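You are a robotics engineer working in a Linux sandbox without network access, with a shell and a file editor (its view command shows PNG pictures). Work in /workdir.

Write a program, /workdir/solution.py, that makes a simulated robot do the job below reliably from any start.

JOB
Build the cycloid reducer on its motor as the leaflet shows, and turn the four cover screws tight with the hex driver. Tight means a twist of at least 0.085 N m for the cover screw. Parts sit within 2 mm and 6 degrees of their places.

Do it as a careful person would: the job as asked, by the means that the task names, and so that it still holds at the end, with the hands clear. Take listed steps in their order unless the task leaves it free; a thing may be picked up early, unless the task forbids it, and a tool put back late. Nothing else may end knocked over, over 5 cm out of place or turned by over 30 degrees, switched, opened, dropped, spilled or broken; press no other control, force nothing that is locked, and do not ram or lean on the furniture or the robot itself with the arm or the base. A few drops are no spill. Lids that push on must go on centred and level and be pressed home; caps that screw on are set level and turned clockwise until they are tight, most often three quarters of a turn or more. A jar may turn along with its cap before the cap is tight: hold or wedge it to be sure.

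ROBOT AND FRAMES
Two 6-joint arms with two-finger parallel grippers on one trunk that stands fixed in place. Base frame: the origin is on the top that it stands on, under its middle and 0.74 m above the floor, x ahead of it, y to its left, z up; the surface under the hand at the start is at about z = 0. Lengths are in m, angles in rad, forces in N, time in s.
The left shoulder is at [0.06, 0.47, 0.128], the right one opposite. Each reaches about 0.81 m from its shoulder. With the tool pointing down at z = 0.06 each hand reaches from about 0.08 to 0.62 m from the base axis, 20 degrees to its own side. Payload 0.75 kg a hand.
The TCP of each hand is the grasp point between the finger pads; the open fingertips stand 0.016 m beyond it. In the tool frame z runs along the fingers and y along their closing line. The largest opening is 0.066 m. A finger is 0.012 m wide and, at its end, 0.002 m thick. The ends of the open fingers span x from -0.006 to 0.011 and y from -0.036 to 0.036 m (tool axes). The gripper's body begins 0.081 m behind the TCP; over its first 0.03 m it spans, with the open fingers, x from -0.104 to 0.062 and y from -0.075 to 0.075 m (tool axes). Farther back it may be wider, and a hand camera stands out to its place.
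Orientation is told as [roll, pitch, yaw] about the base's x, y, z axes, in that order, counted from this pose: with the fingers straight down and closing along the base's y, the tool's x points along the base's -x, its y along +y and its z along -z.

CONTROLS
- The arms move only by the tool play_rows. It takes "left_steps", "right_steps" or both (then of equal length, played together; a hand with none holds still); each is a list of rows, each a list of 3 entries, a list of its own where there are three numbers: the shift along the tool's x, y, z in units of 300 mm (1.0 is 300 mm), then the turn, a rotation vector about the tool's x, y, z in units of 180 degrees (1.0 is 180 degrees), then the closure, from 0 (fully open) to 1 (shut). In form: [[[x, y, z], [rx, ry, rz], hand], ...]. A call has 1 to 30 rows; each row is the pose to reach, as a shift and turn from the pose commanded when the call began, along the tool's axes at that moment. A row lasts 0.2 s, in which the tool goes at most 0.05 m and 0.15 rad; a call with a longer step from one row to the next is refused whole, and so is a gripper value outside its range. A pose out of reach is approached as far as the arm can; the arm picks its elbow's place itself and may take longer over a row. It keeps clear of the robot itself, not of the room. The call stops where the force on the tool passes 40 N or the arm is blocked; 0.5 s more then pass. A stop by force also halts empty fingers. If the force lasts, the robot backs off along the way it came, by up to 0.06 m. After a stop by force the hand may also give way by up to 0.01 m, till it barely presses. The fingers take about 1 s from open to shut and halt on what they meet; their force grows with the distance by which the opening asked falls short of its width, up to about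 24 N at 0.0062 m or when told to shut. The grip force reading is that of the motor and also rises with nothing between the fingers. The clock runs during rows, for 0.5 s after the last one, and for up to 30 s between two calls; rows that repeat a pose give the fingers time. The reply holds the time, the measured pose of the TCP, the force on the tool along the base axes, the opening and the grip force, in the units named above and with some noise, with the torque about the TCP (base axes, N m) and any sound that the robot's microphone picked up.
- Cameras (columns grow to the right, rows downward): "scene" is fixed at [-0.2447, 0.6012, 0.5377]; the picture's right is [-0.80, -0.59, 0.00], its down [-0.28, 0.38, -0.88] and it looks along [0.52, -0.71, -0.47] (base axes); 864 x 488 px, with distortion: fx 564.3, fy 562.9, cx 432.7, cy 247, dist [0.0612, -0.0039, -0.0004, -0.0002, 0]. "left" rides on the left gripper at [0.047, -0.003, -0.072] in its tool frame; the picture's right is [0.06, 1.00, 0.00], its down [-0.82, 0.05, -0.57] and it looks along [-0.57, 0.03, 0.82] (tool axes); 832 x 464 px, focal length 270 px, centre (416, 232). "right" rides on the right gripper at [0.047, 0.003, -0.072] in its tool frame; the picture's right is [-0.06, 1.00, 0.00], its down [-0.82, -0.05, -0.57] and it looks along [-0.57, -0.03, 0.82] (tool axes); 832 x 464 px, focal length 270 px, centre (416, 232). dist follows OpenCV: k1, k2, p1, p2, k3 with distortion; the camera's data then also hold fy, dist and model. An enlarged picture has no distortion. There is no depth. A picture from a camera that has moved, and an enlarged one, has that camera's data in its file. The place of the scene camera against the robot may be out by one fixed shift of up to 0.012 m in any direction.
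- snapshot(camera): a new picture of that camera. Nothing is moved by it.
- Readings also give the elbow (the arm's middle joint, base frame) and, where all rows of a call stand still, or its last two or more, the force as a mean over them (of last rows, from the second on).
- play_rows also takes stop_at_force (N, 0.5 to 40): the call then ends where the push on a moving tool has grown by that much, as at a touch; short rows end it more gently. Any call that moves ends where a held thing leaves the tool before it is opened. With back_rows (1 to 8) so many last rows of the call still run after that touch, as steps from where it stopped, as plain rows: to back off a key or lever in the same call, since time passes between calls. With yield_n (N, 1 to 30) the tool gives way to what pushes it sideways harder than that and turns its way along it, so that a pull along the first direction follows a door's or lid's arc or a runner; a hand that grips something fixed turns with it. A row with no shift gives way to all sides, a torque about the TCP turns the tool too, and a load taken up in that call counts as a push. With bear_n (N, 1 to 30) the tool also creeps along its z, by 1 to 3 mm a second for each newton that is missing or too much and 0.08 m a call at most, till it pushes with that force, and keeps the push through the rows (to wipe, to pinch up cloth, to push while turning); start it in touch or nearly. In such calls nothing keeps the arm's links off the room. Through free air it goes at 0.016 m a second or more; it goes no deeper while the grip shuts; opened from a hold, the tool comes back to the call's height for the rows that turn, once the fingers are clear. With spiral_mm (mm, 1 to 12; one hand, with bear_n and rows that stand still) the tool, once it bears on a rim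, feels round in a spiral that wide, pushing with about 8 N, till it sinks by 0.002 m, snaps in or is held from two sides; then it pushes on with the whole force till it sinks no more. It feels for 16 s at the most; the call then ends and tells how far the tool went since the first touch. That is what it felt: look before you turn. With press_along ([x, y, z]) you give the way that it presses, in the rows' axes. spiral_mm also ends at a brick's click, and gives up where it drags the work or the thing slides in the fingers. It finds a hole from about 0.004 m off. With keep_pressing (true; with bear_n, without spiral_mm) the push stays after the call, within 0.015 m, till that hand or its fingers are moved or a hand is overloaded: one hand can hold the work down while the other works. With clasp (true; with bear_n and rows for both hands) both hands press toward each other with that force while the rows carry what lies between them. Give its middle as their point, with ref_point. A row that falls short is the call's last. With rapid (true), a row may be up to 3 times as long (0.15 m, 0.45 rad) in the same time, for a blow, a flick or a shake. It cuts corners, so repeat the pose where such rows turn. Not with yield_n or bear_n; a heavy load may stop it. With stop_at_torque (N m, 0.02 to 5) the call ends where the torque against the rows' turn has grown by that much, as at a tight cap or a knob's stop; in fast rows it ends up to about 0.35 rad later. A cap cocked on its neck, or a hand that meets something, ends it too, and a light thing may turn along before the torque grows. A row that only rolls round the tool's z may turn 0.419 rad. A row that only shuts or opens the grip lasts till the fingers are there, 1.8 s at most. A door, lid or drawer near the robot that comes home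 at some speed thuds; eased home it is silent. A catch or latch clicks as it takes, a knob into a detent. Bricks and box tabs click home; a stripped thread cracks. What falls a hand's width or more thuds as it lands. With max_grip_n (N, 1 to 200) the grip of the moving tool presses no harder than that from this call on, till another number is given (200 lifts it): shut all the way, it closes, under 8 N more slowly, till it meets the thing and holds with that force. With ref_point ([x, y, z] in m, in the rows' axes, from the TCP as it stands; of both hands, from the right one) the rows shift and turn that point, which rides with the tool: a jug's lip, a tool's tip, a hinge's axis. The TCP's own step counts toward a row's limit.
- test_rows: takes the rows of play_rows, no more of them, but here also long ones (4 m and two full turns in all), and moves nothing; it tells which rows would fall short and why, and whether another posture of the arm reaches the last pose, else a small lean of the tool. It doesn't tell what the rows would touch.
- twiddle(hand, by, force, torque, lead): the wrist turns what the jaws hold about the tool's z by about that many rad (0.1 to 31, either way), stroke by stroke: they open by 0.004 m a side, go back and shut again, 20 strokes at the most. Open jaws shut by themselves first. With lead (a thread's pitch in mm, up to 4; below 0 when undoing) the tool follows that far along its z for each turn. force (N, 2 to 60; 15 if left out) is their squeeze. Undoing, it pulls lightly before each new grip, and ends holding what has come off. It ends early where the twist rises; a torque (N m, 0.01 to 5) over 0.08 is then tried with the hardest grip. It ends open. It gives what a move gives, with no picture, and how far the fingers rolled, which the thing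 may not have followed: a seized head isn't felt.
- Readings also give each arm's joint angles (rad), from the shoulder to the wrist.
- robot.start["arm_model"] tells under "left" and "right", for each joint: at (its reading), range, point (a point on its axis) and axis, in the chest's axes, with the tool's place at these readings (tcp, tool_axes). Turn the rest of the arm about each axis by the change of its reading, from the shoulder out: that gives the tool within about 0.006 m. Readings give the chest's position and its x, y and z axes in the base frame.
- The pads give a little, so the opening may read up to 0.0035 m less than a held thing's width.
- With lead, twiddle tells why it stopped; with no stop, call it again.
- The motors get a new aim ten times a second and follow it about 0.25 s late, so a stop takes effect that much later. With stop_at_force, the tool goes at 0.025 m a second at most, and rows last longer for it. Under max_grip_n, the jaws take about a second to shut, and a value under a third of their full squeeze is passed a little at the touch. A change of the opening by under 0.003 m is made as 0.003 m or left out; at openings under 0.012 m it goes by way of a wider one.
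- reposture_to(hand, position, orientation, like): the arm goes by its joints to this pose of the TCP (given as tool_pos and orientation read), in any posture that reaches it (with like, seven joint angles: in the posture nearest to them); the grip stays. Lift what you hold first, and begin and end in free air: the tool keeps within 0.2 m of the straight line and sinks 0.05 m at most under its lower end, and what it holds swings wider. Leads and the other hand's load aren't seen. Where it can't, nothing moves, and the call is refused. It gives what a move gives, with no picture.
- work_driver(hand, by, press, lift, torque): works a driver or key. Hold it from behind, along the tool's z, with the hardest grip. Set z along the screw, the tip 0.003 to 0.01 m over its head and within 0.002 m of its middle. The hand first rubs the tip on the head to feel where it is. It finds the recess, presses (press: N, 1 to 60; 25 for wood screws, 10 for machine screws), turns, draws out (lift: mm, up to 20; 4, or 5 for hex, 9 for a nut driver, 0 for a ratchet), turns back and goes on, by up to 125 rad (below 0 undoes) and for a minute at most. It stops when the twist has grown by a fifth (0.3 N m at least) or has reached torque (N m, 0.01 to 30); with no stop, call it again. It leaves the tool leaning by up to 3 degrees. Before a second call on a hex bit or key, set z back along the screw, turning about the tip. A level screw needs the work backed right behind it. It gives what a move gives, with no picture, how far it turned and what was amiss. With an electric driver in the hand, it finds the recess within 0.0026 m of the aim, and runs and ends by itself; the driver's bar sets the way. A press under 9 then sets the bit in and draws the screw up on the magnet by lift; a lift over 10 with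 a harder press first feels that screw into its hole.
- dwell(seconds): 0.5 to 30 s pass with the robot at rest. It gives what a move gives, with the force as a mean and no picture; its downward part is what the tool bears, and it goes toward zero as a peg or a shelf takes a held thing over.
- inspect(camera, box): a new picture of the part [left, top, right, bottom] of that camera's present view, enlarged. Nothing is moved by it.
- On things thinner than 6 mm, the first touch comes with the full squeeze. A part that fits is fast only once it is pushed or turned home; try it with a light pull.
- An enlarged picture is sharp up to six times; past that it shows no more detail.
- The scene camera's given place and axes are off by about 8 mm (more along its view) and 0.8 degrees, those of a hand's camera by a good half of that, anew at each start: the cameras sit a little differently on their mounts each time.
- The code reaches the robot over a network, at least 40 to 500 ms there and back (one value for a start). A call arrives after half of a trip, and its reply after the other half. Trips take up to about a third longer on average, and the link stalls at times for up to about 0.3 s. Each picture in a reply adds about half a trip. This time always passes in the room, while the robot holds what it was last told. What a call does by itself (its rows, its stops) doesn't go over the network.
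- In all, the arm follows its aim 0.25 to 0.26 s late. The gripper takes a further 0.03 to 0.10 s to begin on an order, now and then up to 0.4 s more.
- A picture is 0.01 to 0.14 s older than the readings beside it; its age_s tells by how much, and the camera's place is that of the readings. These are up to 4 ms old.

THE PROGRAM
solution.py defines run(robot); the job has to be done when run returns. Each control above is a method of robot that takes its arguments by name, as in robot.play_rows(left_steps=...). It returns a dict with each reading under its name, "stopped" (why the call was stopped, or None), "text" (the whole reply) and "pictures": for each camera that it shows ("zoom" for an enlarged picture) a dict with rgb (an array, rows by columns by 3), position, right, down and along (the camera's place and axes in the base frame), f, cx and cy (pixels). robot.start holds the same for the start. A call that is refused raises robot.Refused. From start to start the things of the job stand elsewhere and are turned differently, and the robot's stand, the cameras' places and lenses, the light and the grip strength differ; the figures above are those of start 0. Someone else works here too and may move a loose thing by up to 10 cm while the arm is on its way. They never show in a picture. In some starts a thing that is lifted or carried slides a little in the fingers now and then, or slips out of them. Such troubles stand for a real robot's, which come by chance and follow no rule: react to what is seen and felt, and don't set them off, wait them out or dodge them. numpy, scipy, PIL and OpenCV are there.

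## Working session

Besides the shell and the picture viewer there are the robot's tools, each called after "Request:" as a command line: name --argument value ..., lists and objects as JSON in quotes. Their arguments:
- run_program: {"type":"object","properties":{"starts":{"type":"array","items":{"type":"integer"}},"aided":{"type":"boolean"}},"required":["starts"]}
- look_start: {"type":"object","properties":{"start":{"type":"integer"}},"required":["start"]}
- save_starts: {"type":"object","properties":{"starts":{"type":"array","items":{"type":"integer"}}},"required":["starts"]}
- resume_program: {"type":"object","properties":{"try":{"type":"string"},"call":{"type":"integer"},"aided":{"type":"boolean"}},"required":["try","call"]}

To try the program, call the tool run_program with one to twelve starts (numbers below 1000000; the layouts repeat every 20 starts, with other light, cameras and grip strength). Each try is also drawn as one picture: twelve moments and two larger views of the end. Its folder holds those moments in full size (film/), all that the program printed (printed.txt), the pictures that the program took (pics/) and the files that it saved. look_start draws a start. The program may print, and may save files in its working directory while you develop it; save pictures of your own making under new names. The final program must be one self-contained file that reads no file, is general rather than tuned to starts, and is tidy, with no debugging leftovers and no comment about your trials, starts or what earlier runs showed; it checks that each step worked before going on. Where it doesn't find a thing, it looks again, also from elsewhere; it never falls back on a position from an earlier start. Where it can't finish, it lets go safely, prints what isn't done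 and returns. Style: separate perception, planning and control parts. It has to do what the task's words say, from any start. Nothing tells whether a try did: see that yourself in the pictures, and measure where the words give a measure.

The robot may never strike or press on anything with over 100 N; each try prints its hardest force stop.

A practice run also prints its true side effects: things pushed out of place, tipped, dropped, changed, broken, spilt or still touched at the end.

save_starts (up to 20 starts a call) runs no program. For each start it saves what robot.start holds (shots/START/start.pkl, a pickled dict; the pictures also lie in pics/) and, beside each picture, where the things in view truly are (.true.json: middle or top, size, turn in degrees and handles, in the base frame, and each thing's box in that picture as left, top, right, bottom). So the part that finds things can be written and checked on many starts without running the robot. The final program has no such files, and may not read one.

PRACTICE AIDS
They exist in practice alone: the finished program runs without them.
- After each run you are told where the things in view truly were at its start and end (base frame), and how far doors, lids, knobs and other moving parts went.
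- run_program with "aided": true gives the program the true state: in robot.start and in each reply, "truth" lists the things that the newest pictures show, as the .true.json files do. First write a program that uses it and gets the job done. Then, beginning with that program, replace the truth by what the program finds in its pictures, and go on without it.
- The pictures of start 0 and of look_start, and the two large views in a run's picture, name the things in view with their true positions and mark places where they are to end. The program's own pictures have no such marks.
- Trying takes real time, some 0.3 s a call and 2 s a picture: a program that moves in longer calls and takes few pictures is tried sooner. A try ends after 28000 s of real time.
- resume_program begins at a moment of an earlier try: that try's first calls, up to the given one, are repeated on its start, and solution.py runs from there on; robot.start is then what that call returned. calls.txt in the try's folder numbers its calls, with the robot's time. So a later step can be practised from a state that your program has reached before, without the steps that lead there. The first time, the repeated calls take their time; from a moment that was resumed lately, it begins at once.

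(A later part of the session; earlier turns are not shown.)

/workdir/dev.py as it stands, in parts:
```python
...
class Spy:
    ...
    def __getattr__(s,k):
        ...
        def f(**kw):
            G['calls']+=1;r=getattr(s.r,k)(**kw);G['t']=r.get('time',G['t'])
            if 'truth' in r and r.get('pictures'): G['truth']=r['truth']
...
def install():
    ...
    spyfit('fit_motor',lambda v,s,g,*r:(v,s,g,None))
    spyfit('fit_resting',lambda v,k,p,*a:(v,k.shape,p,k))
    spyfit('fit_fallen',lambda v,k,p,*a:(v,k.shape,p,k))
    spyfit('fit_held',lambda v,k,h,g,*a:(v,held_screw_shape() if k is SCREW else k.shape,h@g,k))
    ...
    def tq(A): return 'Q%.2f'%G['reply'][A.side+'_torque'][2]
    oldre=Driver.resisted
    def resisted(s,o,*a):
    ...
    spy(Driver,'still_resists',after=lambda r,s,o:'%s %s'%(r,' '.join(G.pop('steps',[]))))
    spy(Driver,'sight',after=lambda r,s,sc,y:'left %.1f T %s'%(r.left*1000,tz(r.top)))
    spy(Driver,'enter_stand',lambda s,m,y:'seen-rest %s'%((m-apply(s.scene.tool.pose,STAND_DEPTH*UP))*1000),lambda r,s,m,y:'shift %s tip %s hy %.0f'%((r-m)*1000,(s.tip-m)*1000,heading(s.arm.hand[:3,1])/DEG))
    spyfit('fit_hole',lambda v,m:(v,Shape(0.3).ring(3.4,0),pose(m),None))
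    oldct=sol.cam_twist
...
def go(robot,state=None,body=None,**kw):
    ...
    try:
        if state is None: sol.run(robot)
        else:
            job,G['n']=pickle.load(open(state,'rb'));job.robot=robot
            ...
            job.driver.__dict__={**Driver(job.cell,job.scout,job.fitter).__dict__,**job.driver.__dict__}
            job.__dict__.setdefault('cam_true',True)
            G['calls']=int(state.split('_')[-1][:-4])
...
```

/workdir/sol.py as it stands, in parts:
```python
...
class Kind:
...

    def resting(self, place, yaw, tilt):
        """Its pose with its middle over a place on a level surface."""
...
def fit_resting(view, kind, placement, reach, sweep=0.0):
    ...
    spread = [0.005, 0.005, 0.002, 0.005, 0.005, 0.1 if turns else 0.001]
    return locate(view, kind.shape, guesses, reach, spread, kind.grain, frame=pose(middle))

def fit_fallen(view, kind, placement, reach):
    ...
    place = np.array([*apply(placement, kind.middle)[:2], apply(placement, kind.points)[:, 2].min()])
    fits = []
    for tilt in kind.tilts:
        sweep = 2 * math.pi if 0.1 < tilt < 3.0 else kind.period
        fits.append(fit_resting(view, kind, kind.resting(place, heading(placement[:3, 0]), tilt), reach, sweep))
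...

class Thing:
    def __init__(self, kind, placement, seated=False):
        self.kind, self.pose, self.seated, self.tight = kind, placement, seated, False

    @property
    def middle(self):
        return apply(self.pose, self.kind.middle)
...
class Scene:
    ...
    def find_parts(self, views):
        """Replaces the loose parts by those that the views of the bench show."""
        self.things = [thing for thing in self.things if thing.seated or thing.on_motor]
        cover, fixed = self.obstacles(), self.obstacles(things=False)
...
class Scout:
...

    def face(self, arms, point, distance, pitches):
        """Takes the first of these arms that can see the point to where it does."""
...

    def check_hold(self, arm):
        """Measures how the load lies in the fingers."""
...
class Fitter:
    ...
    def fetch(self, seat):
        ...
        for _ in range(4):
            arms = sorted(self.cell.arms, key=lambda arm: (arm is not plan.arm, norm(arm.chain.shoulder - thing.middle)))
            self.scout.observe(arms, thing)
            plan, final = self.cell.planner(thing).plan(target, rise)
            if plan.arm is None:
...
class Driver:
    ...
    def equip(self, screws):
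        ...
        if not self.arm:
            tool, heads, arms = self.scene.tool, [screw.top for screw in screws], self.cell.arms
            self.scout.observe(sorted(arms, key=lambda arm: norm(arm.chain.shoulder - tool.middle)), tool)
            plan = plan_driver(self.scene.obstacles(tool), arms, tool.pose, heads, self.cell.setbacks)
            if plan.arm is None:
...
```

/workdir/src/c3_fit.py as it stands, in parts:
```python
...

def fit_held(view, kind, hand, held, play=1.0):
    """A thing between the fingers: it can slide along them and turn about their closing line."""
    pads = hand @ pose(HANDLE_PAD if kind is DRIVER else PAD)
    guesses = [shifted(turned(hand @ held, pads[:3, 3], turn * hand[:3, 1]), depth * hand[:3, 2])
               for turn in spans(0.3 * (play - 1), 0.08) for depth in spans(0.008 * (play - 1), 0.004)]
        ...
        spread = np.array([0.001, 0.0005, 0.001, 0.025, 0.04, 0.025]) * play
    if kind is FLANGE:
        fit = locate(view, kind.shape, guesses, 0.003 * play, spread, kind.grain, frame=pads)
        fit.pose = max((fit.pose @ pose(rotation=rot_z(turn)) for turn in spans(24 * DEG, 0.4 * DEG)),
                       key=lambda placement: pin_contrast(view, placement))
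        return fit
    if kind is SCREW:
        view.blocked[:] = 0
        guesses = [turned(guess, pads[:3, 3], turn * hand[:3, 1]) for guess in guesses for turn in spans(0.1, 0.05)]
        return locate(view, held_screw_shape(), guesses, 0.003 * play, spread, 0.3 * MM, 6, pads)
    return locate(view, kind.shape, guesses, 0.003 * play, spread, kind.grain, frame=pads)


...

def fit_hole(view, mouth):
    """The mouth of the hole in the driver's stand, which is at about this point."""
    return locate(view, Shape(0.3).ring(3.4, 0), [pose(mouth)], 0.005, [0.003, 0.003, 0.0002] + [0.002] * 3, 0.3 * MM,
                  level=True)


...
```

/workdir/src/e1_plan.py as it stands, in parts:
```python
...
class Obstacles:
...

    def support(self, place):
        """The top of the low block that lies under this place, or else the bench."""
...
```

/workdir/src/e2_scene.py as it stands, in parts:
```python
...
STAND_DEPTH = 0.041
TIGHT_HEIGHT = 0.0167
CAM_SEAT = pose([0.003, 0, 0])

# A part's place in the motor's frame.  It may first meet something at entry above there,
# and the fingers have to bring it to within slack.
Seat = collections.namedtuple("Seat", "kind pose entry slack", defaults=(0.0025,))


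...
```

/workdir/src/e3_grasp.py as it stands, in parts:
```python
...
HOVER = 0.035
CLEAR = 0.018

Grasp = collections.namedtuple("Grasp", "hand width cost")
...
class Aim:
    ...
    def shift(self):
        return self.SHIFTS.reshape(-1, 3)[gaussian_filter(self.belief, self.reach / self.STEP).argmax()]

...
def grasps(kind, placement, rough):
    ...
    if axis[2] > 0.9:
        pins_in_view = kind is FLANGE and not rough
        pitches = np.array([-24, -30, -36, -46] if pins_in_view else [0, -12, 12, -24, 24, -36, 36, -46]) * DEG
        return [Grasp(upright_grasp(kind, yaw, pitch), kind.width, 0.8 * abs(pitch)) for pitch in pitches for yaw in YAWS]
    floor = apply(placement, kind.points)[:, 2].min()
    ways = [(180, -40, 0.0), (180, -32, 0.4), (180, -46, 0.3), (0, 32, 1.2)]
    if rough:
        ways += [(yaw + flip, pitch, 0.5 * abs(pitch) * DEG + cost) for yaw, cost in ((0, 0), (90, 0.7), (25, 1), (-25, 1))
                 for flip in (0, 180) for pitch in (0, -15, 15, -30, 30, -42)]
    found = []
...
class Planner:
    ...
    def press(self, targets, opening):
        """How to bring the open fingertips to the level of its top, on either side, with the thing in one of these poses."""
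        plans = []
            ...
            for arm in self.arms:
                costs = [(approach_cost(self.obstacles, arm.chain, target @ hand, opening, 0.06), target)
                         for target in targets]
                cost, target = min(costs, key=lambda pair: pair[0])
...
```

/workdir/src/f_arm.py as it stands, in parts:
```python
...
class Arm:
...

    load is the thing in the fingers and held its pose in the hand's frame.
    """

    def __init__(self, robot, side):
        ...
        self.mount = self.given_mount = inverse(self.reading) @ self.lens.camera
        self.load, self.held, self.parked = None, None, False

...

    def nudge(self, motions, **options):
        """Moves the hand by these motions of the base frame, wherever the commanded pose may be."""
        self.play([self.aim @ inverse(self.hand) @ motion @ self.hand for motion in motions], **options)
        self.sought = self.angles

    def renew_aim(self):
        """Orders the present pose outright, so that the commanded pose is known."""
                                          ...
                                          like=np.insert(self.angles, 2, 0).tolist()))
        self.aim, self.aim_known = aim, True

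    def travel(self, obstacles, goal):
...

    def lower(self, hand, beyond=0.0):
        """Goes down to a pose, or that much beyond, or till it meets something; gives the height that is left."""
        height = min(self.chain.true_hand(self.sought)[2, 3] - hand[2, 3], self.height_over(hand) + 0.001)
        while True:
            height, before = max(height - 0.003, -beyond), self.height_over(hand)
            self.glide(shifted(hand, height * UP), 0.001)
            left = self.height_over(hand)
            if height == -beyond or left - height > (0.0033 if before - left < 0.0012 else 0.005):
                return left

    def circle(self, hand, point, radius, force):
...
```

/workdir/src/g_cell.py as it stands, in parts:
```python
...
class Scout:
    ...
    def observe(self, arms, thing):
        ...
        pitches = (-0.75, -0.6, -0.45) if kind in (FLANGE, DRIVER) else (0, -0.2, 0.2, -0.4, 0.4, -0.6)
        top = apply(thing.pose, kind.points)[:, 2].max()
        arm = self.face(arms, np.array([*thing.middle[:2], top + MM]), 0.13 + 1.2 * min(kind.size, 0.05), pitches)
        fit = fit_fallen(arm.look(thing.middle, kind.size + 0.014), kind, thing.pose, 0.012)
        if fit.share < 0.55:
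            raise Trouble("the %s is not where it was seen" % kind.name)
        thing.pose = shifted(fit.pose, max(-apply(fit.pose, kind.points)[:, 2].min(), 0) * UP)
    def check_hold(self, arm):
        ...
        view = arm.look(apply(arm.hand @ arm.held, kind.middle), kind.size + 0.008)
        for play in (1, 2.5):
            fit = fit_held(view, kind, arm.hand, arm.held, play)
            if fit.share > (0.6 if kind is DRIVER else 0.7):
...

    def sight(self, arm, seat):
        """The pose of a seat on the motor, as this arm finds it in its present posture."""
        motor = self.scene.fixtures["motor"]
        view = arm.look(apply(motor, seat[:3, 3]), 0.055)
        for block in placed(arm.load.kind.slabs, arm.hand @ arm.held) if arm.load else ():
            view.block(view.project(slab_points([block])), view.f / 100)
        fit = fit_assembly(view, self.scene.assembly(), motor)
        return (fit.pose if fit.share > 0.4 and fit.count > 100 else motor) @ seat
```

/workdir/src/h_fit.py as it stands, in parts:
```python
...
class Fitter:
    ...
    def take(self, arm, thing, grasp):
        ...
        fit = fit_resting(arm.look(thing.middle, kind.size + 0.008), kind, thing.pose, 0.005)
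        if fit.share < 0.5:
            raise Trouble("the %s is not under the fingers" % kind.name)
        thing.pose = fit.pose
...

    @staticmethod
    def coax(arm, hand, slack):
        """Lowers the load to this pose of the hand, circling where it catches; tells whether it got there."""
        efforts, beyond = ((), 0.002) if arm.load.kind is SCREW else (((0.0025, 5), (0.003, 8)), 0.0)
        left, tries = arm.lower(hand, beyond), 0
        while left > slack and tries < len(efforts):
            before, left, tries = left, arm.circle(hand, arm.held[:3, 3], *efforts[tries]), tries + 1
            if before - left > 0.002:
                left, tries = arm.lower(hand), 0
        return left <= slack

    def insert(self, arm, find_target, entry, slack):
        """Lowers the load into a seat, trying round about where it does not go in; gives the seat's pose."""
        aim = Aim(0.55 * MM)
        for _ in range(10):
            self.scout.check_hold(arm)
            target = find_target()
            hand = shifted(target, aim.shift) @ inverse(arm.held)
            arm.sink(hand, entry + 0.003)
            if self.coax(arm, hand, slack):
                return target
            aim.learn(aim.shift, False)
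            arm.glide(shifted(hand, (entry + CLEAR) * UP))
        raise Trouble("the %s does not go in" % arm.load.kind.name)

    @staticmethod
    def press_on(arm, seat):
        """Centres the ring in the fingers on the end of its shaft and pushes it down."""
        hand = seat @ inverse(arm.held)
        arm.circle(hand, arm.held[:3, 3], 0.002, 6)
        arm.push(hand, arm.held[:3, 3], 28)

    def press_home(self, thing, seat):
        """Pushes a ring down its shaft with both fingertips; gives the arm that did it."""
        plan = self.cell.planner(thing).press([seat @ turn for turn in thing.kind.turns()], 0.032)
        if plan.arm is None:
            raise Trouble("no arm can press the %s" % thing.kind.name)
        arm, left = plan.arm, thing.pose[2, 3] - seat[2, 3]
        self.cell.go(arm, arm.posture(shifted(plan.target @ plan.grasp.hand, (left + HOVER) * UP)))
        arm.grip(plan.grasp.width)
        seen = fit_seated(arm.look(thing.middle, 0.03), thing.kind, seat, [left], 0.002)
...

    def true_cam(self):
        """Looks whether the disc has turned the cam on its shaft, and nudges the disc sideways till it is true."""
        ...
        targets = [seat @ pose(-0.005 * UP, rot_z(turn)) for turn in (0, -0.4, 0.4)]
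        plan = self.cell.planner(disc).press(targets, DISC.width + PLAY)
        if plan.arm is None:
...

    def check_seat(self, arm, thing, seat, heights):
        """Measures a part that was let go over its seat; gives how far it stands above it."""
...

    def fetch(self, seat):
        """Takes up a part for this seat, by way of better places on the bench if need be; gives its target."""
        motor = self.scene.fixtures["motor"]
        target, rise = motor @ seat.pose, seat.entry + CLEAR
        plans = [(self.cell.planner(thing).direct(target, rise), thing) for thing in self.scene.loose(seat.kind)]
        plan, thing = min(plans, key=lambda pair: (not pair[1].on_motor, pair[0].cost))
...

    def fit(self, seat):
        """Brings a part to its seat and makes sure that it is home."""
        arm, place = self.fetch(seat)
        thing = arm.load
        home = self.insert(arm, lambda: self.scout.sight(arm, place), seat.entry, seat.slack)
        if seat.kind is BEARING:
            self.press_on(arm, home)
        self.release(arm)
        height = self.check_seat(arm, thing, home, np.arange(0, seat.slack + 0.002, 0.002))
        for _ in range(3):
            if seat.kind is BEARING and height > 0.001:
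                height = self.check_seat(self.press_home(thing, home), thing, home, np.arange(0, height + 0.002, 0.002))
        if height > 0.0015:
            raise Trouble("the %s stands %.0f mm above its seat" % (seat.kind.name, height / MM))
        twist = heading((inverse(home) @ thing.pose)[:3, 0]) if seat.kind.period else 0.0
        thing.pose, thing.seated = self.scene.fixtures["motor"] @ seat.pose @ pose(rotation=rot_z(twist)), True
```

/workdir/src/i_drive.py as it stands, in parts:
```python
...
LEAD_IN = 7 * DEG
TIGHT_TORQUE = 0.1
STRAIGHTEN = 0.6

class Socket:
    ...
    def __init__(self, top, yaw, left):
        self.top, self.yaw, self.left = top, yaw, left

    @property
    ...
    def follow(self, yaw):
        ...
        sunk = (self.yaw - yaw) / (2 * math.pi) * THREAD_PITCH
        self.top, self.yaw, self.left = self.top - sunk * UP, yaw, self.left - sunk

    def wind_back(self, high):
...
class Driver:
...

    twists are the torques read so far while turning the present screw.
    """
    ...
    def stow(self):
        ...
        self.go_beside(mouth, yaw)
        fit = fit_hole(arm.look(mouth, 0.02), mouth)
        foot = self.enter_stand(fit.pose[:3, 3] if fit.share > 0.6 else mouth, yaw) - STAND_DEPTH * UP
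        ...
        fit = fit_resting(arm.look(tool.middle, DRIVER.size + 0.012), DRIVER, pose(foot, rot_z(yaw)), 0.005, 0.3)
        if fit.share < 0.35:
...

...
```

```bash
cd /workdir && cp -r src v/src_063 && cat > p1.py <<'E'
from ed import sub
# ---- perception
sub('c3_fit.py','''def fit_held(view, kind, hand, held, play=1.0):''','''def tip_contrast(view, screw):
    """How clearly (0 to 1) the tip of a screw in this pose stands out."""
    points, pixels, normals = visible_edges(view, held_screw_shape(), screw)
    tip = points[:, 2] < 0.7 * MM
    if not tip.any():
        return 0.0
    inner, outer = view.sample(pixels[tip] + np.array([[[-2]], [[2]]]) * normals[tip], 1.0)
    return np.minimum(np.linalg.norm(outer - inner, axis=1) / 40, 1).sum() / (tip.sum() + 3)


def fit_held_screw(view, hand, held, play):
    """Its head alone hardly shows how a screw leans, so the fit with the clearest tip is taken."""
    view.blocked[:], pads = 0, hand @ pose(PAD)
    spread = [0.002, 0.0007, 0.002, 0.025, 0.06, 0.025]
    fits = [locate(view, held_screw_shape(), [turned(hand @ held, pads[:3, 3], turn * hand[:3, 1])], 0.003 * play, spread,
                   0.3 * MM, 2, pads) for turn in spans(0.4 * play, 0.05)]
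    swings = [angle_between(fit.pose[:3, 2], (hand @ held)[:3, 2]) / (0.2 * play) for fit in fits]
    merits = [fit.share * tip_contrast(view, fit.pose) * math.exp(-swing ** 2) for fit, swing in zip(fits, swings)]
    return fits[np.argmax(merits)]


def fit_held(view, kind, hand, held, play=1.0):''')
sub('c3_fit.py','''    pads = hand @ pose(HANDLE_PAD if kind is DRIVER else PAD)
    guesses''','''    if kind is SCREW:
        return fit_held_screw(view, hand, held, play)
    pads = hand @ pose(HANDLE_PAD if kind is DRIVER else PAD)
    guesses''')
sub('c3_fit.py','''    if kind is FLANGE:
        fit = locate(view, kind.shape, guesses, 0.003 * play, spread, kind.grain, frame=pads)
        fit.pose = max((fit.pose @ pose(rotation=rot_z(turn)) for turn in spans(24 * DEG, 0.4 * DEG)),
                       key=lambda placement: pin_contrast(view, placement))
        return fit
    if kind is SCREW:
        view.blocked[:] = 0
        guesses = [turned(guess, pads[:3, 3], turn * hand[:3, 1]) for guess in guesses for turn in spans(0.1, 0.05)]
        return locate(view, held_screw_shape(), guesses, 0.003 * play, spread, 0.3 * MM, 6, pads)
    return locate(view, kind.shape, guesses, 0.003 * play, spread, kind.grain, frame=pads)
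''','''    fit = locate(view, kind.shape, guesses, 0.003 * play, spread, kind.grain, frame=pads)
    if kind is FLANGE:
        fit.pose = max((fit.pose @ pose(rotation=rot_z(turn)) for turn in spans(24 * DEG, 0.4 * DEG)),
                       key=lambda placement: pin_contrast(view, placement))
    return fit
''')
sub('c3_fit.py','''def fit_hole(view, mouth):
    """The mouth of the hole in the driver's stand, which is at about this point."""
    return locate(view, Shape(0.3).ring(3.4, 0), [pose(mouth)], 0.005, [0.003, 0.003, 0.0002] + [0.002] * 3, 0.3 * MM,
                  level=True)
''','''def fit_hole(view, mouth, reach):
    """The mouth of a hole in the cover or in the driver's stand, which is within reach of this point."""
    return locate(view, Shape(0.3, 0.5).ring(3.35, 0), [pose(mouth)], reach, [0.003, 0.003, 0.0002] + [0.002] * 3,
                  0.3 * MM, level=True)
''')
sub('c3_fit.py','''def fit_hole(view''','''def fit_askew(view, kind, seat, heights):
    """A thing that has caught on its seat's axis at a slant: a screw by its tip, a ring by its middle."""
    pivot = 0.004 * UP if kind is SCREW else 0 * UP
    guesses = [turned(shifted(seat, height * UP), apply(seat, pivot + height * UP), lean * level(way))
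               for height in heights for lean in (0.08, 0.18, 0.28, 0.38) for way in np.arange(12) * 30 * DEG]
    shape = head_shape() if kind is SCREW else kind.shape
    return locate(view, shape, guesses, 0.001, [0.001, 0.001, 0.002, 0.06, 0.06, 0.001], kind.grain, 8)


def fit_hole(view''')
# ---- planning
sub('e3_grasp.py','''    ways = [(180, -40, 0.0), (180, -32, 0.4), (180, -46, 0.3), (0, 32, 1.2)]
''','''    ways = [(180, -40, 0.0), (180, -32, 0.4), (180, -46, 0.3), (0, 32, 1.2)]
    if kind is SCREW:
        ways = [(180, -32, 0.0), (180, -26, 0.3), (180, -38, 0.5)]
''')
sub('e3_grasp.py','''        pins_in_view = kind is FLANGE and not rough
        pitches = np.array([-24, -30, -36, -46] if pins_in_view else [0, -12, 12, -24, 24, -36, 36, -46]) * DEG
''','''        in_view = {FLANGE: [-24, -30, -36, -46], SCREW: [0, -12, -24, 46, 52]}
        pitches = np.array(in_view[kind] if kind in in_view and not rough else [0, -12, 12, -24, 24, -36, 36, -46]) * DEG
''')
sub('e3_grasp.py','''gaussian_filter(self.belief, self.reach / self.STEP)''','''gaussian_filter(self.belief, (self.reach + 0.2 * MM) / self.STEP)''')
sub('e2_scene.py','''TIGHT_HEIGHT = 0.0167
''','''COVER_TOP = 0.0327
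TIGHT_HEIGHT = COVER_TOP - 0.016
''')
# ---- arm
sub('f_arm.py','''    def lower(self, hand, beyond=0.0):
        """Goes down to a pose, or that much beyond, or till it meets something; gives the height that is left."""
        height = min(self.chain.true_hand(self.sought)[2, 3] - hand[2, 3], self.height_over(hand) + 0.001)
        while True:
            height, before = max(height - 0.003, -beyond), self.height_over(hand)
            self.glide(shifted(hand, height * UP), 0.001)
            left = self.height_over(hand)
            if height == -beyond or left - height > (0.0033 if before - left < 0.0012 else 0.005):
                return left
''','''    def lower(self, hand, beyond=0.0, step=0.003):
        """Goes down to a pose, or that much beyond, or till it meets something; gives the height that is left."""
        height = min(self.chain.true_hand(self.sought)[2, 3] - hand[2, 3], self.height_over(hand) + 0.001)
        self.last_free = self.hand
        while True:
            height, before = max(height - step, -beyond), self.height_over(hand)
            self.glide(shifted(hand, height * UP), 0.001)
            left = self.height_over(hand)
            moved = before - left > 0.4 * step
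            if moved:
                self.last_free = self.hand
            if height == -beyond or left - height > (step + 0.002 if moved else max(1.1 * step, 0.0026)):
                return left
''')
sub('f_arm.py','''    load is the thing in the fingers and held its pose in the hand's frame.
''','''    load is the thing in the fingers and held its pose in the hand's frame.
    last_free is the last pose to which the hand was lowered without being held up.
''')
sub('f_arm.py','''self.load, self.held, self.parked = None, None, False''','''self.load, self.held, self.last_free, self.parked = None, None, None, False''')
sub('f_arm.py','''    def nudge(self, motions, **options):
        """Moves the hand by these motions of the base frame, wherever the commanded pose may be."""
        self.play([self.aim @ inverse(self.hand) @ motion @ self.hand for motion in motions], **options)
        self.sought = self.angles

''','')
sub('f_arm.py','''        self.aim, self.aim_known = aim, True
''','''        self.aim, self.aim_known, self.sought = aim, True, self.angles
''')
# ---- scout
sub('g_cell.py','''    def sight(self, arm, seat):
        """The pose of a seat on the motor, as this arm finds it in its present posture."""
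        motor = self.scene.fixtures["motor"]
        view = arm.look(apply(motor, seat[:3, 3]), 0.055)
        for block in placed(arm.load.kind.slabs, arm.hand @ arm.held) if arm.load else ():
            view.block(view.project(slab_points([block])), view.f / 100)
        fit = fit_assembly(view, self.scene.assembly(), motor)
        return (fit.pose if fit.share > 0.4 and fit.count > 100 else motor) @ seat
''','''    @staticmethod
    def look_past_load(arm, point, radius):
        view = arm.look(point, radius)
        for block in placed(arm.load.kind.slabs, arm.hand @ arm.held) if arm.load else ():
            view.block(view.project(slab_points([block])), view.f / 150)
        return view

    def sight(self, arm, seat):
        """The pose of a seat on the motor, as this arm finds it in its present posture."""
        motor = self.scene.fixtures["motor"]
        fit = fit_assembly(self.look_past_load(arm, apply(motor, seat[:3, 3]), 0.055), self.scene.assembly(), motor)
        return (fit.pose if fit.share > 0.4 and fit.count > 100 else motor) @ seat

    def sight_hole(self, arm, seat):
        """The pose of a screw's seat, going by the hole in the cover."""
        seen = self.sight(arm, seat)
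        mouth = apply(seen, (COVER_TOP - seat[2, 3]) * UP)
        fit = fit_hole(self.look_past_load(arm, mouth, 0.012), mouth, 0.0012)
        shift = fit.pose[:3, 3] - mouth
        return shifted(seen, shift) if fit.share > 0.6 and fit.count > 20 and norm(shift) < 0.0018 else seen
''')
sub('g_cell.py','''        for play in (1, 2.5):
''','''        for play in (1, 2.5, 5)[:3 if kind is DRIVER else 2]:
''')
sub('g_cell.py','''        top = apply(thing.pose, kind.points)[:, 2].max()
        arm = self.face(arms, np.array([*thing.middle[:2], top + MM]), 0.13 + 1.2 * min(kind.size, 0.05), pitches)
        fit = fit_fallen(arm.look(thing.middle, kind.size + 0.014), kind, thing.pose, 0.012)
        if fit.share < 0.55:
''','''        point = self.scene.obstacles().above(np.array([*thing.middle[:2], apply(thing.pose, kind.points)[:, 2].max()]))
        arm = self.face(arms, point, 0.13 + 1.2 * min(kind.size, 0.05), pitches)
        view = arm.look(thing.middle, kind.size + 0.014)
        fit = fit_fallen(view, kind, thing.pose, 0.012)
        if fit.share < 0.55:
''')
sub('e1_plan.py','''    def support(self, place):''','''    def above(self, point):
        """The first place over this point that is clear of the slabs."""
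        line = point + np.arange(1, 60)[:, None] * MM * UP
        return line[np.argmax(self.distances(line).min(0) > 0.5 * MM)]

    def support(self, place):''')
# ---- fitter
sub('h_fit.py','''        if fit.share < 0.5:
            raise Trouble("the %s is not under''','''        if fit.share < (0.35 if kind is DRIVER else 0.5):
            raise Trouble("the %s is not under''')
s=open('src/h_fit.py').read()
a=s.index('    @staticmethod\n    def coax');b=s.index('    def true_cam')
s=s[:a]+'''    @staticmethod
    def coax(arm, hand, slack):
        """Lowers the load to this pose of the hand, circling where it catches; tells whether it got there."""
        if arm.load.kind is SCREW:
            return arm.lower(hand, 0.001, 0.002) <= slack
        efforts, left, tries = ((0.0025, 5), (0.003, 8)), arm.lower(hand), 0
        while left > slack and tries < len(efforts):
            before, left, tries = left, arm.circle(hand, arm.held[:3, 3], *efforts[tries]), tries + 1
            if before - left > 0.002:
                left, tries = arm.lower(hand), 0
        return left <= slack

    def insert(self, arm, seat, place):
        """Lowers the load to its place on the motor, trying round about where it does not go in; gives its pose."""
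        aim, holds = Aim(0.7 * MM), []
        for _ in range(12):
            self.scout.check_hold(arm)
            holds.append(arm.held)
            if seat.kind is SCREW and angle_between(holds[0][:3, 2], arm.held[:3, 2]) > 7 * DEG:
                raise Trouble("the screw has turned in the fingers")
            target = (self.scout.sight_hole if seat.kind is SCREW else self.scout.sight)(arm, place)
            hand = shifted(target, aim.shift) @ inverse(arm.held)
            arm.sink(hand, seat.entry + 0.003)
            if self.coax(arm, hand, seat.slack):
                return target
            aim.learn(apply(arm.last_free, arm.held[:3, 3]) - target[:3, 3], False)
            arm.glide(shifted(hand, seat.rise * UP))
        raise Trouble("the %s does not go in" % seat.kind.name)

    def press_home(self, thing, seat):
        """Pushes a ring down its shaft with both fingertips, one on its high side; gives the arm that did it."""
        slant = thing.pose[:3, 2] * (1, 1, 0)
        targets = [(20 * abs(slant @ target[:3, 0]), target) for target in (seat @ turn for turn in thing.kind.turns())]
        plan = self.cell.planner(thing).press(targets, 0.032)
        if plan.arm is None:
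            raise Trouble("no arm can press the %s" % thing.kind.name)
        arm, left = plan.arm, apply(thing.pose, thing.kind.points)[:, 2].max() - thing.kind.height - seat[2, 3]
        self.cell.go(arm, arm.posture(shifted(plan.target @ plan.grasp.hand, (left + HOVER) * UP)))
        arm.grip(plan.grasp.width)
        hand = self.scout.sight(arm, inverse(self.scene.fixtures["motor"]) @ plan.target) @ plan.grasp.hand
        arm.sink(hand, left + 0.004)
        arm.lower(hand)
        arm.push(hand, TIP_CORNERS.mean(0), 32)
        arm.glide(shifted(hand, (arm.height_over(hand) + HOVER) * UP), 0.005)
        return arm

'''+s[b:]
a=s.index('    def check_seat');b=s.index('    def fetch')
s=s[:a]+'''    @staticmethod
    def check_seat(arm, thing, seat, highest):
        """Measures a part that was let go over its seat; tells whether it is home."""
        kind, heights = thing.kind, np.arange(0, highest + 0.002, 0.002)
        view, least = arm.look(apply(seat, kind.middle), kind.size + 0.012), 0.7 if kind is SCREW else 0.4
        fit = fit_seated(view, kind, seat, heights)
        if fit.share < 0.7 and kind in (SCREW, BEARING):
            askew = fit_askew(view, kind, seat, np.arange(0, highest + 0.005, 0.002)[-5:])
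            fit = askew if askew.share > fit.share + 0.1 else fit
        if fit.share < least:
            raise Trouble("the %s is not on its seat" % kind.name)
        thing.pose = fit.pose
        return fit.pose[2, 3] - seat[2, 3] < 0.0015 and angle_between(fit.pose[:3, 2], seat[:3, 2]) < 5 * DEG

'''+s[b:]
a=s.index('    def fit(self')
s=s[:a]+'''    def fit(self, seat):
        """Brings a part to its seat and makes sure that it is home."""
        arm, place = self.fetch(seat)
        thing = arm.load
        target = self.insert(arm, seat, place)
        if seat.kind is BEARING:
            arm.circle(target @ inverse(arm.held), arm.held[:3, 3], 0.002, 5)
        self.release(arm)
        home = self.check_seat(arm, thing, target, seat.slack)
        for _ in range(4):
            if seat.kind is BEARING and not home:
                home = self.check_seat(self.press_home(thing, target), thing, target, seat.slack)
        if not home:
            raise Trouble("the %s is not down on its seat" % seat.kind.name)
        twist = heading((inverse(target) @ thing.pose)[:3, 0]) if seat.kind.period else 0.0
        thing.pose, thing.seated = self.scene.fixtures["motor"] @ seat.pose @ pose(rotation=rot_z(twist)), True

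'''
s=s.replace('''        target, rise = motor @ seat.pose, seat.entry + CLEAR
''','''        target, rise = motor @ seat.pose, seat.rise
''').replace('''        plan = self.cell.planner(disc).press(targets, DISC.width + PLAY)''','''        plan = self.cell.planner(disc).press([(0.0, target) for target in targets], DISC.width + PLAY)''')
open('src/h_fit.py','w').write(s)
sub('e3_grasp.py','''        """How to bring the open fingertips to the level of its top, on either side, with the thing in one of these poses."""''','''        """How to bring the open fingertips level with its top, on either side; targets are (extra cost, its pose)."""''')
sub('e3_grasp.py','''                costs = [(approach_cost(self.obstacles, arm.chain, target @ hand, opening, 0.06), target)
                         for target in targets]''','''                costs = [(extra + approach_cost(self.obstacles, arm.chain, target @ hand, opening, 0.06), target)
                         for extra, target in targets]''')
sub('e3_grasp.py','''CLEAR = 0.018
''','')
sub('e2_scene.py','''# A part's place in the motor's frame.  It may first meet something at entry above there,
# and the fingers have to bring it to within slack.
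Seat = collections.namedtuple("Seat", "kind pose entry slack", defaults=(0.0025,))
''','''
class Seat:
    """A part's place in the motor's frame.  It may first meet something at entry above there,
    and the fingers have to bring it to within slack.  It is looked at from rise above."""

    def __init__(self, kind, placement, entry, slack=0.0025):
        self.kind, self.pose, self.entry, self.slack = kind, placement, entry, slack
        self.rise = entry + (0.024 if kind is SCREW else 0.018)
''')
# ---- driver
s=open('src/i_drive.py').read()
a=s.index('    def resisted');b=s.index('    def return_stroke')
s=s[:a]+'''    def resists(self):
        """Whether the twist that is read now is well over those read before in like postures."""
        arm = self.arm
        self.twists.append((arm.angles, arm.twist))
        usual = np.median([twist for _, twist in self.twists]) + 0.1
        alike = [twist for angles, twist in self.twists if norm(angles - arm.angles) < 0.15]
        return arm.twist > min(usual, *alike) + TIGHT_TWIST

    def turn(self, socket, end):
        """Turns the screw clockwise, by short steps near the end of its thread; True as soon as it resists."""
        arm, start = self.arm, socket.yaw - 2 * DEG
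        step, row = (0.27, 0.07) if socket.nearly_down else (6, 0.125)
        marks = np.linspace(start, end, math.ceil((start - end) / step) + 1)
        for high, low in zip(marks, marks[1:]):
            stations = [(yaw, -2) for yaw in np.linspace(high, low, math.ceil((high - low) / row) + 1)[1:]]
            try:
                self.guide(socket.top + self.aim.shift, stations, 6, STRAIGHTEN, stop_at_torque=TIGHT_TWIST)
                resisted = self.resists()
            except Stopped as stop:
                if "torque" not in str(stop):
                    raise
                arm.renew_aim()
                resisted = True
            if resisted:
                socket.follow(low + wrap(heading((arm.hand @ arm.held)[:3, 0]) - low, 2 * math.pi) + 2 * SOCKET_PLAY)
                return True
            socket.follow(low + SOCKET_PLAY)
        return False

'''+s[b:]
a=s.index('    def work(')
s=s[:a]+'''    def work(self, socket, low, high):
        """Makes strokes between these yaws for as long as that goes well; True once the screw resists."""
        arm, misses, resisted = self.arm, 0, False
        socket.wind_back(high)
        self.cell.go(arm, arm.posture(self.hand_for(socket.top + 0.016 * UP, socket.yaw + LEAD_IN)))
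        while not resisted and misses < 2 and socket.left > -0.002 and not self.slipped():
            misses = 0 if self.set_bit(socket) else misses + 1
            resisted = not misses and self.turn(socket, low)
            self.return_stroke(socket, high)
        return resisted

    def tighten(self, screws):
        """Turns the first of these screws till, with its head seen to be down, it resists from the outset."""
        screw, self.aim, self.twists = screws[0], Aim(0.8 * MM), []
        lowest, stalls = math.inf, 0
        while stalls < 8:
            self.equip(screws)
            span = self.span(screw)
            if not span:
                raise Trouble("no room to turn the driver")
            socket = self.sight(screw, span[1])
            lowest, stalls = (socket.left, 0) if socket.left < lowest - 0.0004 else (lowest, stalls + 1)
            down, before = socket.nearly_down, socket.turned
            if self.work(socket, *span) and down and socket.turned - before < 40 * DEG:
                screw.tight = True
                return
        raise Trouble("a screw does not get tight")

'''
s=s.replace('down, before = socket.nearly_down, socket.turned','down = socket.nearly_down').replace('socket.turned - before < 40','socket.turned < 40')
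s=s.replace('''TIGHT_TORQUE = 0.1
''','''TIGHT_TWIST = 0.2
''').replace('''        self.top, self.yaw, self.left = top, yaw, left
''','''        self.top, self.yaw, self.left, self.turned = top, yaw, left, 0.0
''').replace('''        self.top, self.yaw, self.left = self.top - sunk * UP, yaw, self.left - sunk
''','''        self.turned += self.yaw - yaw
        self.top, self.yaw, self.left = self.top - sunk * UP, yaw, self.left - sunk
''').replace('''    twists are the torques read so far while turning the present screw.''','''    twists are the joint angles and the torques read so far while turning the present screw.''')
s=s.replace('''fit_hole(arm.look(mouth, 0.02), mouth)''','''fit_hole(arm.look(mouth, 0.02), mouth, 0.005)''').replace('''        if fit.share < 0.35:
            raise Trouble("a screw's head''','''        if fit.share < 0.6:
            raise Trouble("a screw's head''')
open('src/i_drive.py','w').write(s)
sub('z_run.py','''    def build(self):
        self.persist(self.scout.get_bearings, 3)
        for kind in PARTS:
            while len(self.scene.seated(kind)) < kind.count:
                self.cell.setbacks.clear()
                self.persist(lambda: self.fit_next(kind), 10)
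            if kind is DISC and not self.scene.seated(FLANGE):
                with contextlib.suppress(Trouble):
                    self.persist(self.fitter.true_cam, 2)
                    self.cam_true = True
        screws = self.scene.seated(SCREW)
        screws = [screw for screw in screws[::2] + screws[1::2] if not screw.tight]
        while screws:
            self.cell.setbacks.clear()
            self.persist(lambda: self.driver.tighten(screws), 6)
            screws.pop(0)
''','''    def fit_all(self, kind):
        while len(self.scene.seated(kind)) < kind.count:
            self.cell.setbacks.clear()
            self.persist(lambda: self.fit_next(kind), 10)

    def tighten_all(self):
        """Tightens the screws crosswise."""
        screws = self.scene.seated(SCREW)
        screws = [screw for screw in screws[::2] + screws[1::2] if not screw.tight]
        while screws:
            self.cell.setbacks.clear()
            self.persist(lambda: self.driver.tighten(screws), 5)
            screws.pop(0)

    def build(self):
        self.persist(self.scout.get_bearings, 3)
        for kind in PARTS:
            self.fit_all(kind)
            if kind is DISC and not self.scene.seated(FLANGE):
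                with contextlib.suppress(Trouble):
                    self.persist(self.fitter.true_cam, 2)
                    self.cam_true = True
        self.tighten_all()
''')
E
python3 p1.py && python3 build.py && grep -n 'def wrap' -A4 src/a_math.py; grep -n CLEAR src/*.py u6.py
```

```text
94:def wrap(angle, period=2 * math.pi):
95-    return (angle + period / 2) % period - period / 2
96-
97-
98-def heading(vector):
```

```bash
cd /workdir && cat > p2.py <<'E'
from ed import sub
s=open('src/g_cell.py').read()
a=s.index('    def face(self');b=s.index('    def check_hold')
s=s[:a]+'''    def face(self, thing, preferred=None):
        """Takes an arm to where it has a free view of a thing; gives that arm."""
        kind, obstacles = thing.kind, self.scene.obstacles()
        pitches = (-0.75, -0.6, -0.45) if kind in (FLANGE, DRIVER) else (0, -0.2, 0.2, -0.4, 0.4, -0.6)
        point = obstacles.above(np.array([*thing.middle[:2], apply(thing.pose, kind.points)[:, 2].max()]))
        for arm in sorted(self.cell.arms, key=lambda arm: (arm is not preferred, norm(arm.chain.shoulder - point))):
            angles = choose_vantage(obstacles, arm, point, 0.13 + 1.2 * min(kind.size, 0.05), pitches, self.cell.setbacks)
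            if angles is not None:
                self.cell.go(arm, angles)
                arm.grip(FULL_OPENING)
                return arm
        raise Trouble("no clear view of the %s" % kind.name)

    def observe(self, thing, preferred=None):
        """Measures the pose of a thing that rests somewhere."""
        kind = thing.kind
        fit = fit_fallen(self.face(thing, preferred).look(thing.middle, kind.size + 0.014), kind, thing.pose, 0.012)
        if fit.share < 0.55:
            thing.doubts += 1
            raise Trouble("the %s is not where it was seen" % kind.name)
        thing.pose = shifted(fit.pose, max(-apply(fit.pose, kind.points)[:, 2].min(), 0) * UP)

'''+s[b:]
open('src/g_cell.py','w').write(s)
sub('e2_scene.py','''class Thing:
    def __init__(self, kind, placement, seated=False):
        self.kind, self.pose, self.seated, self.tight = kind, placement, seated, False
''','''class Thing:
    """A part or the driver; doubts counts how often it was not found at its pose."""

    def __init__(self, kind, placement, seated=False):
        self.kind, self.pose, self.seated, self.tight, self.doubts = kind, placement, seated, False, 0
''')
sub('e2_scene.py','''if thing.seated or thing.on_motor]''','''if thing.seated or (thing.on_motor and thing.doubts < 2)]''')
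sub('i_drive.py','''            self.scout.observe(sorted(arms, key=lambda arm: norm(arm.chain.shoulder - tool.middle)), tool)
            plan = plan_driver(self.scene.obstacles(tool), arms, tool.pose, heads, self.cell.setbacks)''','''            self.scout.observe(tool)
            plan = plan_driver(self.scene.obstacles(tool), self.cell.arms, tool.pose, heads, self.cell.setbacks)''')
sub('i_drive.py','''tool, heads, arms = self.scene.tool, [screw.top for screw in screws], self.cell.arms''','''tool, heads = self.scene.tool, [screw.top for screw in screws]''')
sub('h_fit.py','''            arms = sorted(self.cell.arms, key=lambda arm: (arm is not plan.arm, norm(arm.chain.shoulder - thing.middle)))
            self.scout.observe(arms, thing)
''','''            self.scout.observe(thing, plan.arm)
''')
s=open('src/h_fit.py').read()
a=s.index('    @staticmethod\n    def check_seat');b=s.index('    def fetch')
s=s[:a]+'''    def settle(self, arm, thing, seat, target):
        """Looks at a part that was let go over its seat, pressing it if it is the bearing; True once it is home."""
        kind, motor = thing.kind, self.scene.fixtures["motor"]
        for _ in range(5):
            fit = fit_placed(arm.look(apply(target, kind.middle), kind.size + 0.012), kind, target, seat.slack)
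            if fit.share < (0.6 if kind is SCREW else 0.4):
                if kind is SCREW:
                    thing.pose = kind.resting(apply(target, (COVER_TOP - seat.pose[2, 3]) * UP), 0, kind.tilts[0])
                return False
            thing.pose, off = fit.pose, inverse(target) @ fit.pose
            if off[2, 3] < 0.0015 and angle_between(off[:3, 2], UP) < (7 if kind is SCREW else 5) * DEG:
                twist = heading(off[:3, 0]) if kind.period else 0.0
                thing.pose, thing.seated = motor @ seat.pose @ pose(rotation=rot_z(twist)), True
            if thing.seated or kind is not BEARING:
                return thing.seated
            arm = self.press_home(thing, target)
        raise Trouble("the bearing does not go down")

'''+s[b:]
a=s.index('    def fit(self')
s=s[:a]+'''    def fit(self, seat):
        """Brings a part to its seat, unless one turns out to be there already, and makes sure that it is home."""
        for thing in self.scene.loose(seat.kind):
            if thing.on_motor:
                arm = self.scout.face(thing)
                if self.settle(arm, thing, seat, self.scout.sight(arm, seat.pose)):
                    return
        arm, place = self.fetch(seat)
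        thing, target = arm.load, self.insert(arm, seat, place)
        if seat.kind is BEARING:
            arm.circle(target @ inverse(arm.held), arm.held[:3, 3], 0.002, 5)
        self.release(arm)
        if not self.settle(arm, thing, seat, target):
            raise Trouble("the %s is not on its seat" % seat.kind.name)

'''
open('src/h_fit.py','w').write(s)
s=open('src/c3_fit.py').read()
a=s.index('def fit_askew');b=s.index('def fit_hole')
s=s[:a]+'''def fit_placed(view, kind, seat, highest):
    """A part that was let go over its seat.  A screw or the bearing may have caught there at a slant."""
    heights = np.arange(0, highest + 0.005, 0.002)
    fit = fit_seated(view, kind, seat, heights[:-1])
    if fit.share > 0.7 or kind not in (SCREW, BEARING):
        return fit
    guesses = [turned(shifted(seat, height * UP), apply(seat, height * UP), lean * level(way))
               for height in heights[-6:] for lean in (0.08, 0.17, 0.26, 0.35) for way in np.arange(12) * 30 * DEG]
    askew = locate(view, kind.shape_at(seat), guesses, 0.001, [0.001, 0.001, 0.002, 0.06, 0.06, 0.001], kind.grain, 8)
    return askew if askew.share > fit.share + 0.1 else fit


'''+s[b:]
s=s.replace('''    shape = head_shape() if kind is SCREW else kind.shape
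    spread, frame = [play''','''    shape = kind.shape_at(seat)
    spread, frame = [play''').replace('''    return locate(view, kind.shape, guesses, reach, spread, kind.grain, frame=pose(middle))''','''    return locate(view, kind.shape_at(placement), guesses, reach, spread, kind.grain, frame=pose(middle))''')
s=s.replace('''    fits = []
    for tilt in kind.tilts:
''','''    if kind is SCREW and placement[2, 2] > 0.9:
        return fit_resting(view, kind, placement, reach)
    fits = []
    for tilt in kind.tilts:
''')
open('src/c3_fit.py','w').write(s)
sub('c1_parts.py','''    def resting(self, place, yaw, tilt):''','''    def shape_at(self, placement):
        """What shows of it in this pose: a screw stands on its tip only in a hole."""
        return head_shape() if self is SCREW and placement[2, 2] > 0.9 else self.shape

    def resting(self, place, yaw, tilt):''')
# ---- dev
sub('/workdir/dev.py','''            G['calls']+=1;r=getattr''','''            if time.time()-G['t0']>G.get('max_real',4000): raise SystemExit_()
            G['calls']+=1;r=getattr''')
sub('/workdir/dev.py','''lambda v,k,p,*a:(v,k.shape,p,k))
    spyfit('fit_fallen',lambda v,k,p,*a:(v,k.shape,p,k))''','''lambda v,k,p,*a:(v,k.shape_at(p),p,k))
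    spyfit('fit_fallen',lambda v,k,p,*a:(v,k.shape_at(p),p,k))
    spyfit('fit_placed',lambda v,k,p,*a:(v,k.shape_at(p),p,k))''')
sub('/workdir/dev.py','''spyfit('fit_hole',lambda v,m:''','''spyfit('fit_hole',lambda v,m,r:''')
s=open('dev.py').read()
a=s.index('    oldre=Driver.resisted');b=s.index("    spy(Driver,'sight'")
s=s[:a]+'''    oldre=Driver.resists
    def resists(s):
        r=oldre(s);G.setdefault('steps',[]).append('%.2f%s'%(s.arm.twist,'!'*bool(r)));return r
    Driver.resists=resists
    spy(Driver,'turn',after=lambda r,s,k,e:'%.0f tip %s %s %s'%(e/DEG,(s.tip-k.top)*1000,('STOP yaw %.0f turned %.0f'%(k.yaw/DEG,k.turned/DEG))*r,' '.join(G.pop('steps',[]))))
    spy(Aim,'learn',lambda s,sh,e:'' if 0 else '%s %s'%(s.shift[:2]*1000,sh[:2]*1000)) if G.get('aims') else 0
'''+s[b:]
s=s.replace("job.__dict__.setdefault('cam_true',True)","job.__dict__.setdefault('cam_true',True);Thing.doubts=0")
s=s.replace("        if state is None: sol.run(robot)\n","        if state is None: body(Job(robot)) if body else sol.run(robot)\n")
open('dev.py','w').write(s)
E
python3 p2.py && python3 build.py && cat > solution.py <<'E'
import sys; sys.path.insert(0,'/workdir')
import dev
from sol import *
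def body(job):
    job.persist(job.scout.get_bearings,3)
    for kind in (FLANGE,BEARING,COVER,SCREW): job.fit_all(kind)
    job.persist(job.leave,2)
def run(robot): dev.go(robot,body=body,max_trouble=8,max_real=1800,aims=1)
E
python3 -c "import dev; dev.install()"; python3 -m pyflakes sol.py 2>/dev/null | head
```

```text
(no output)
```

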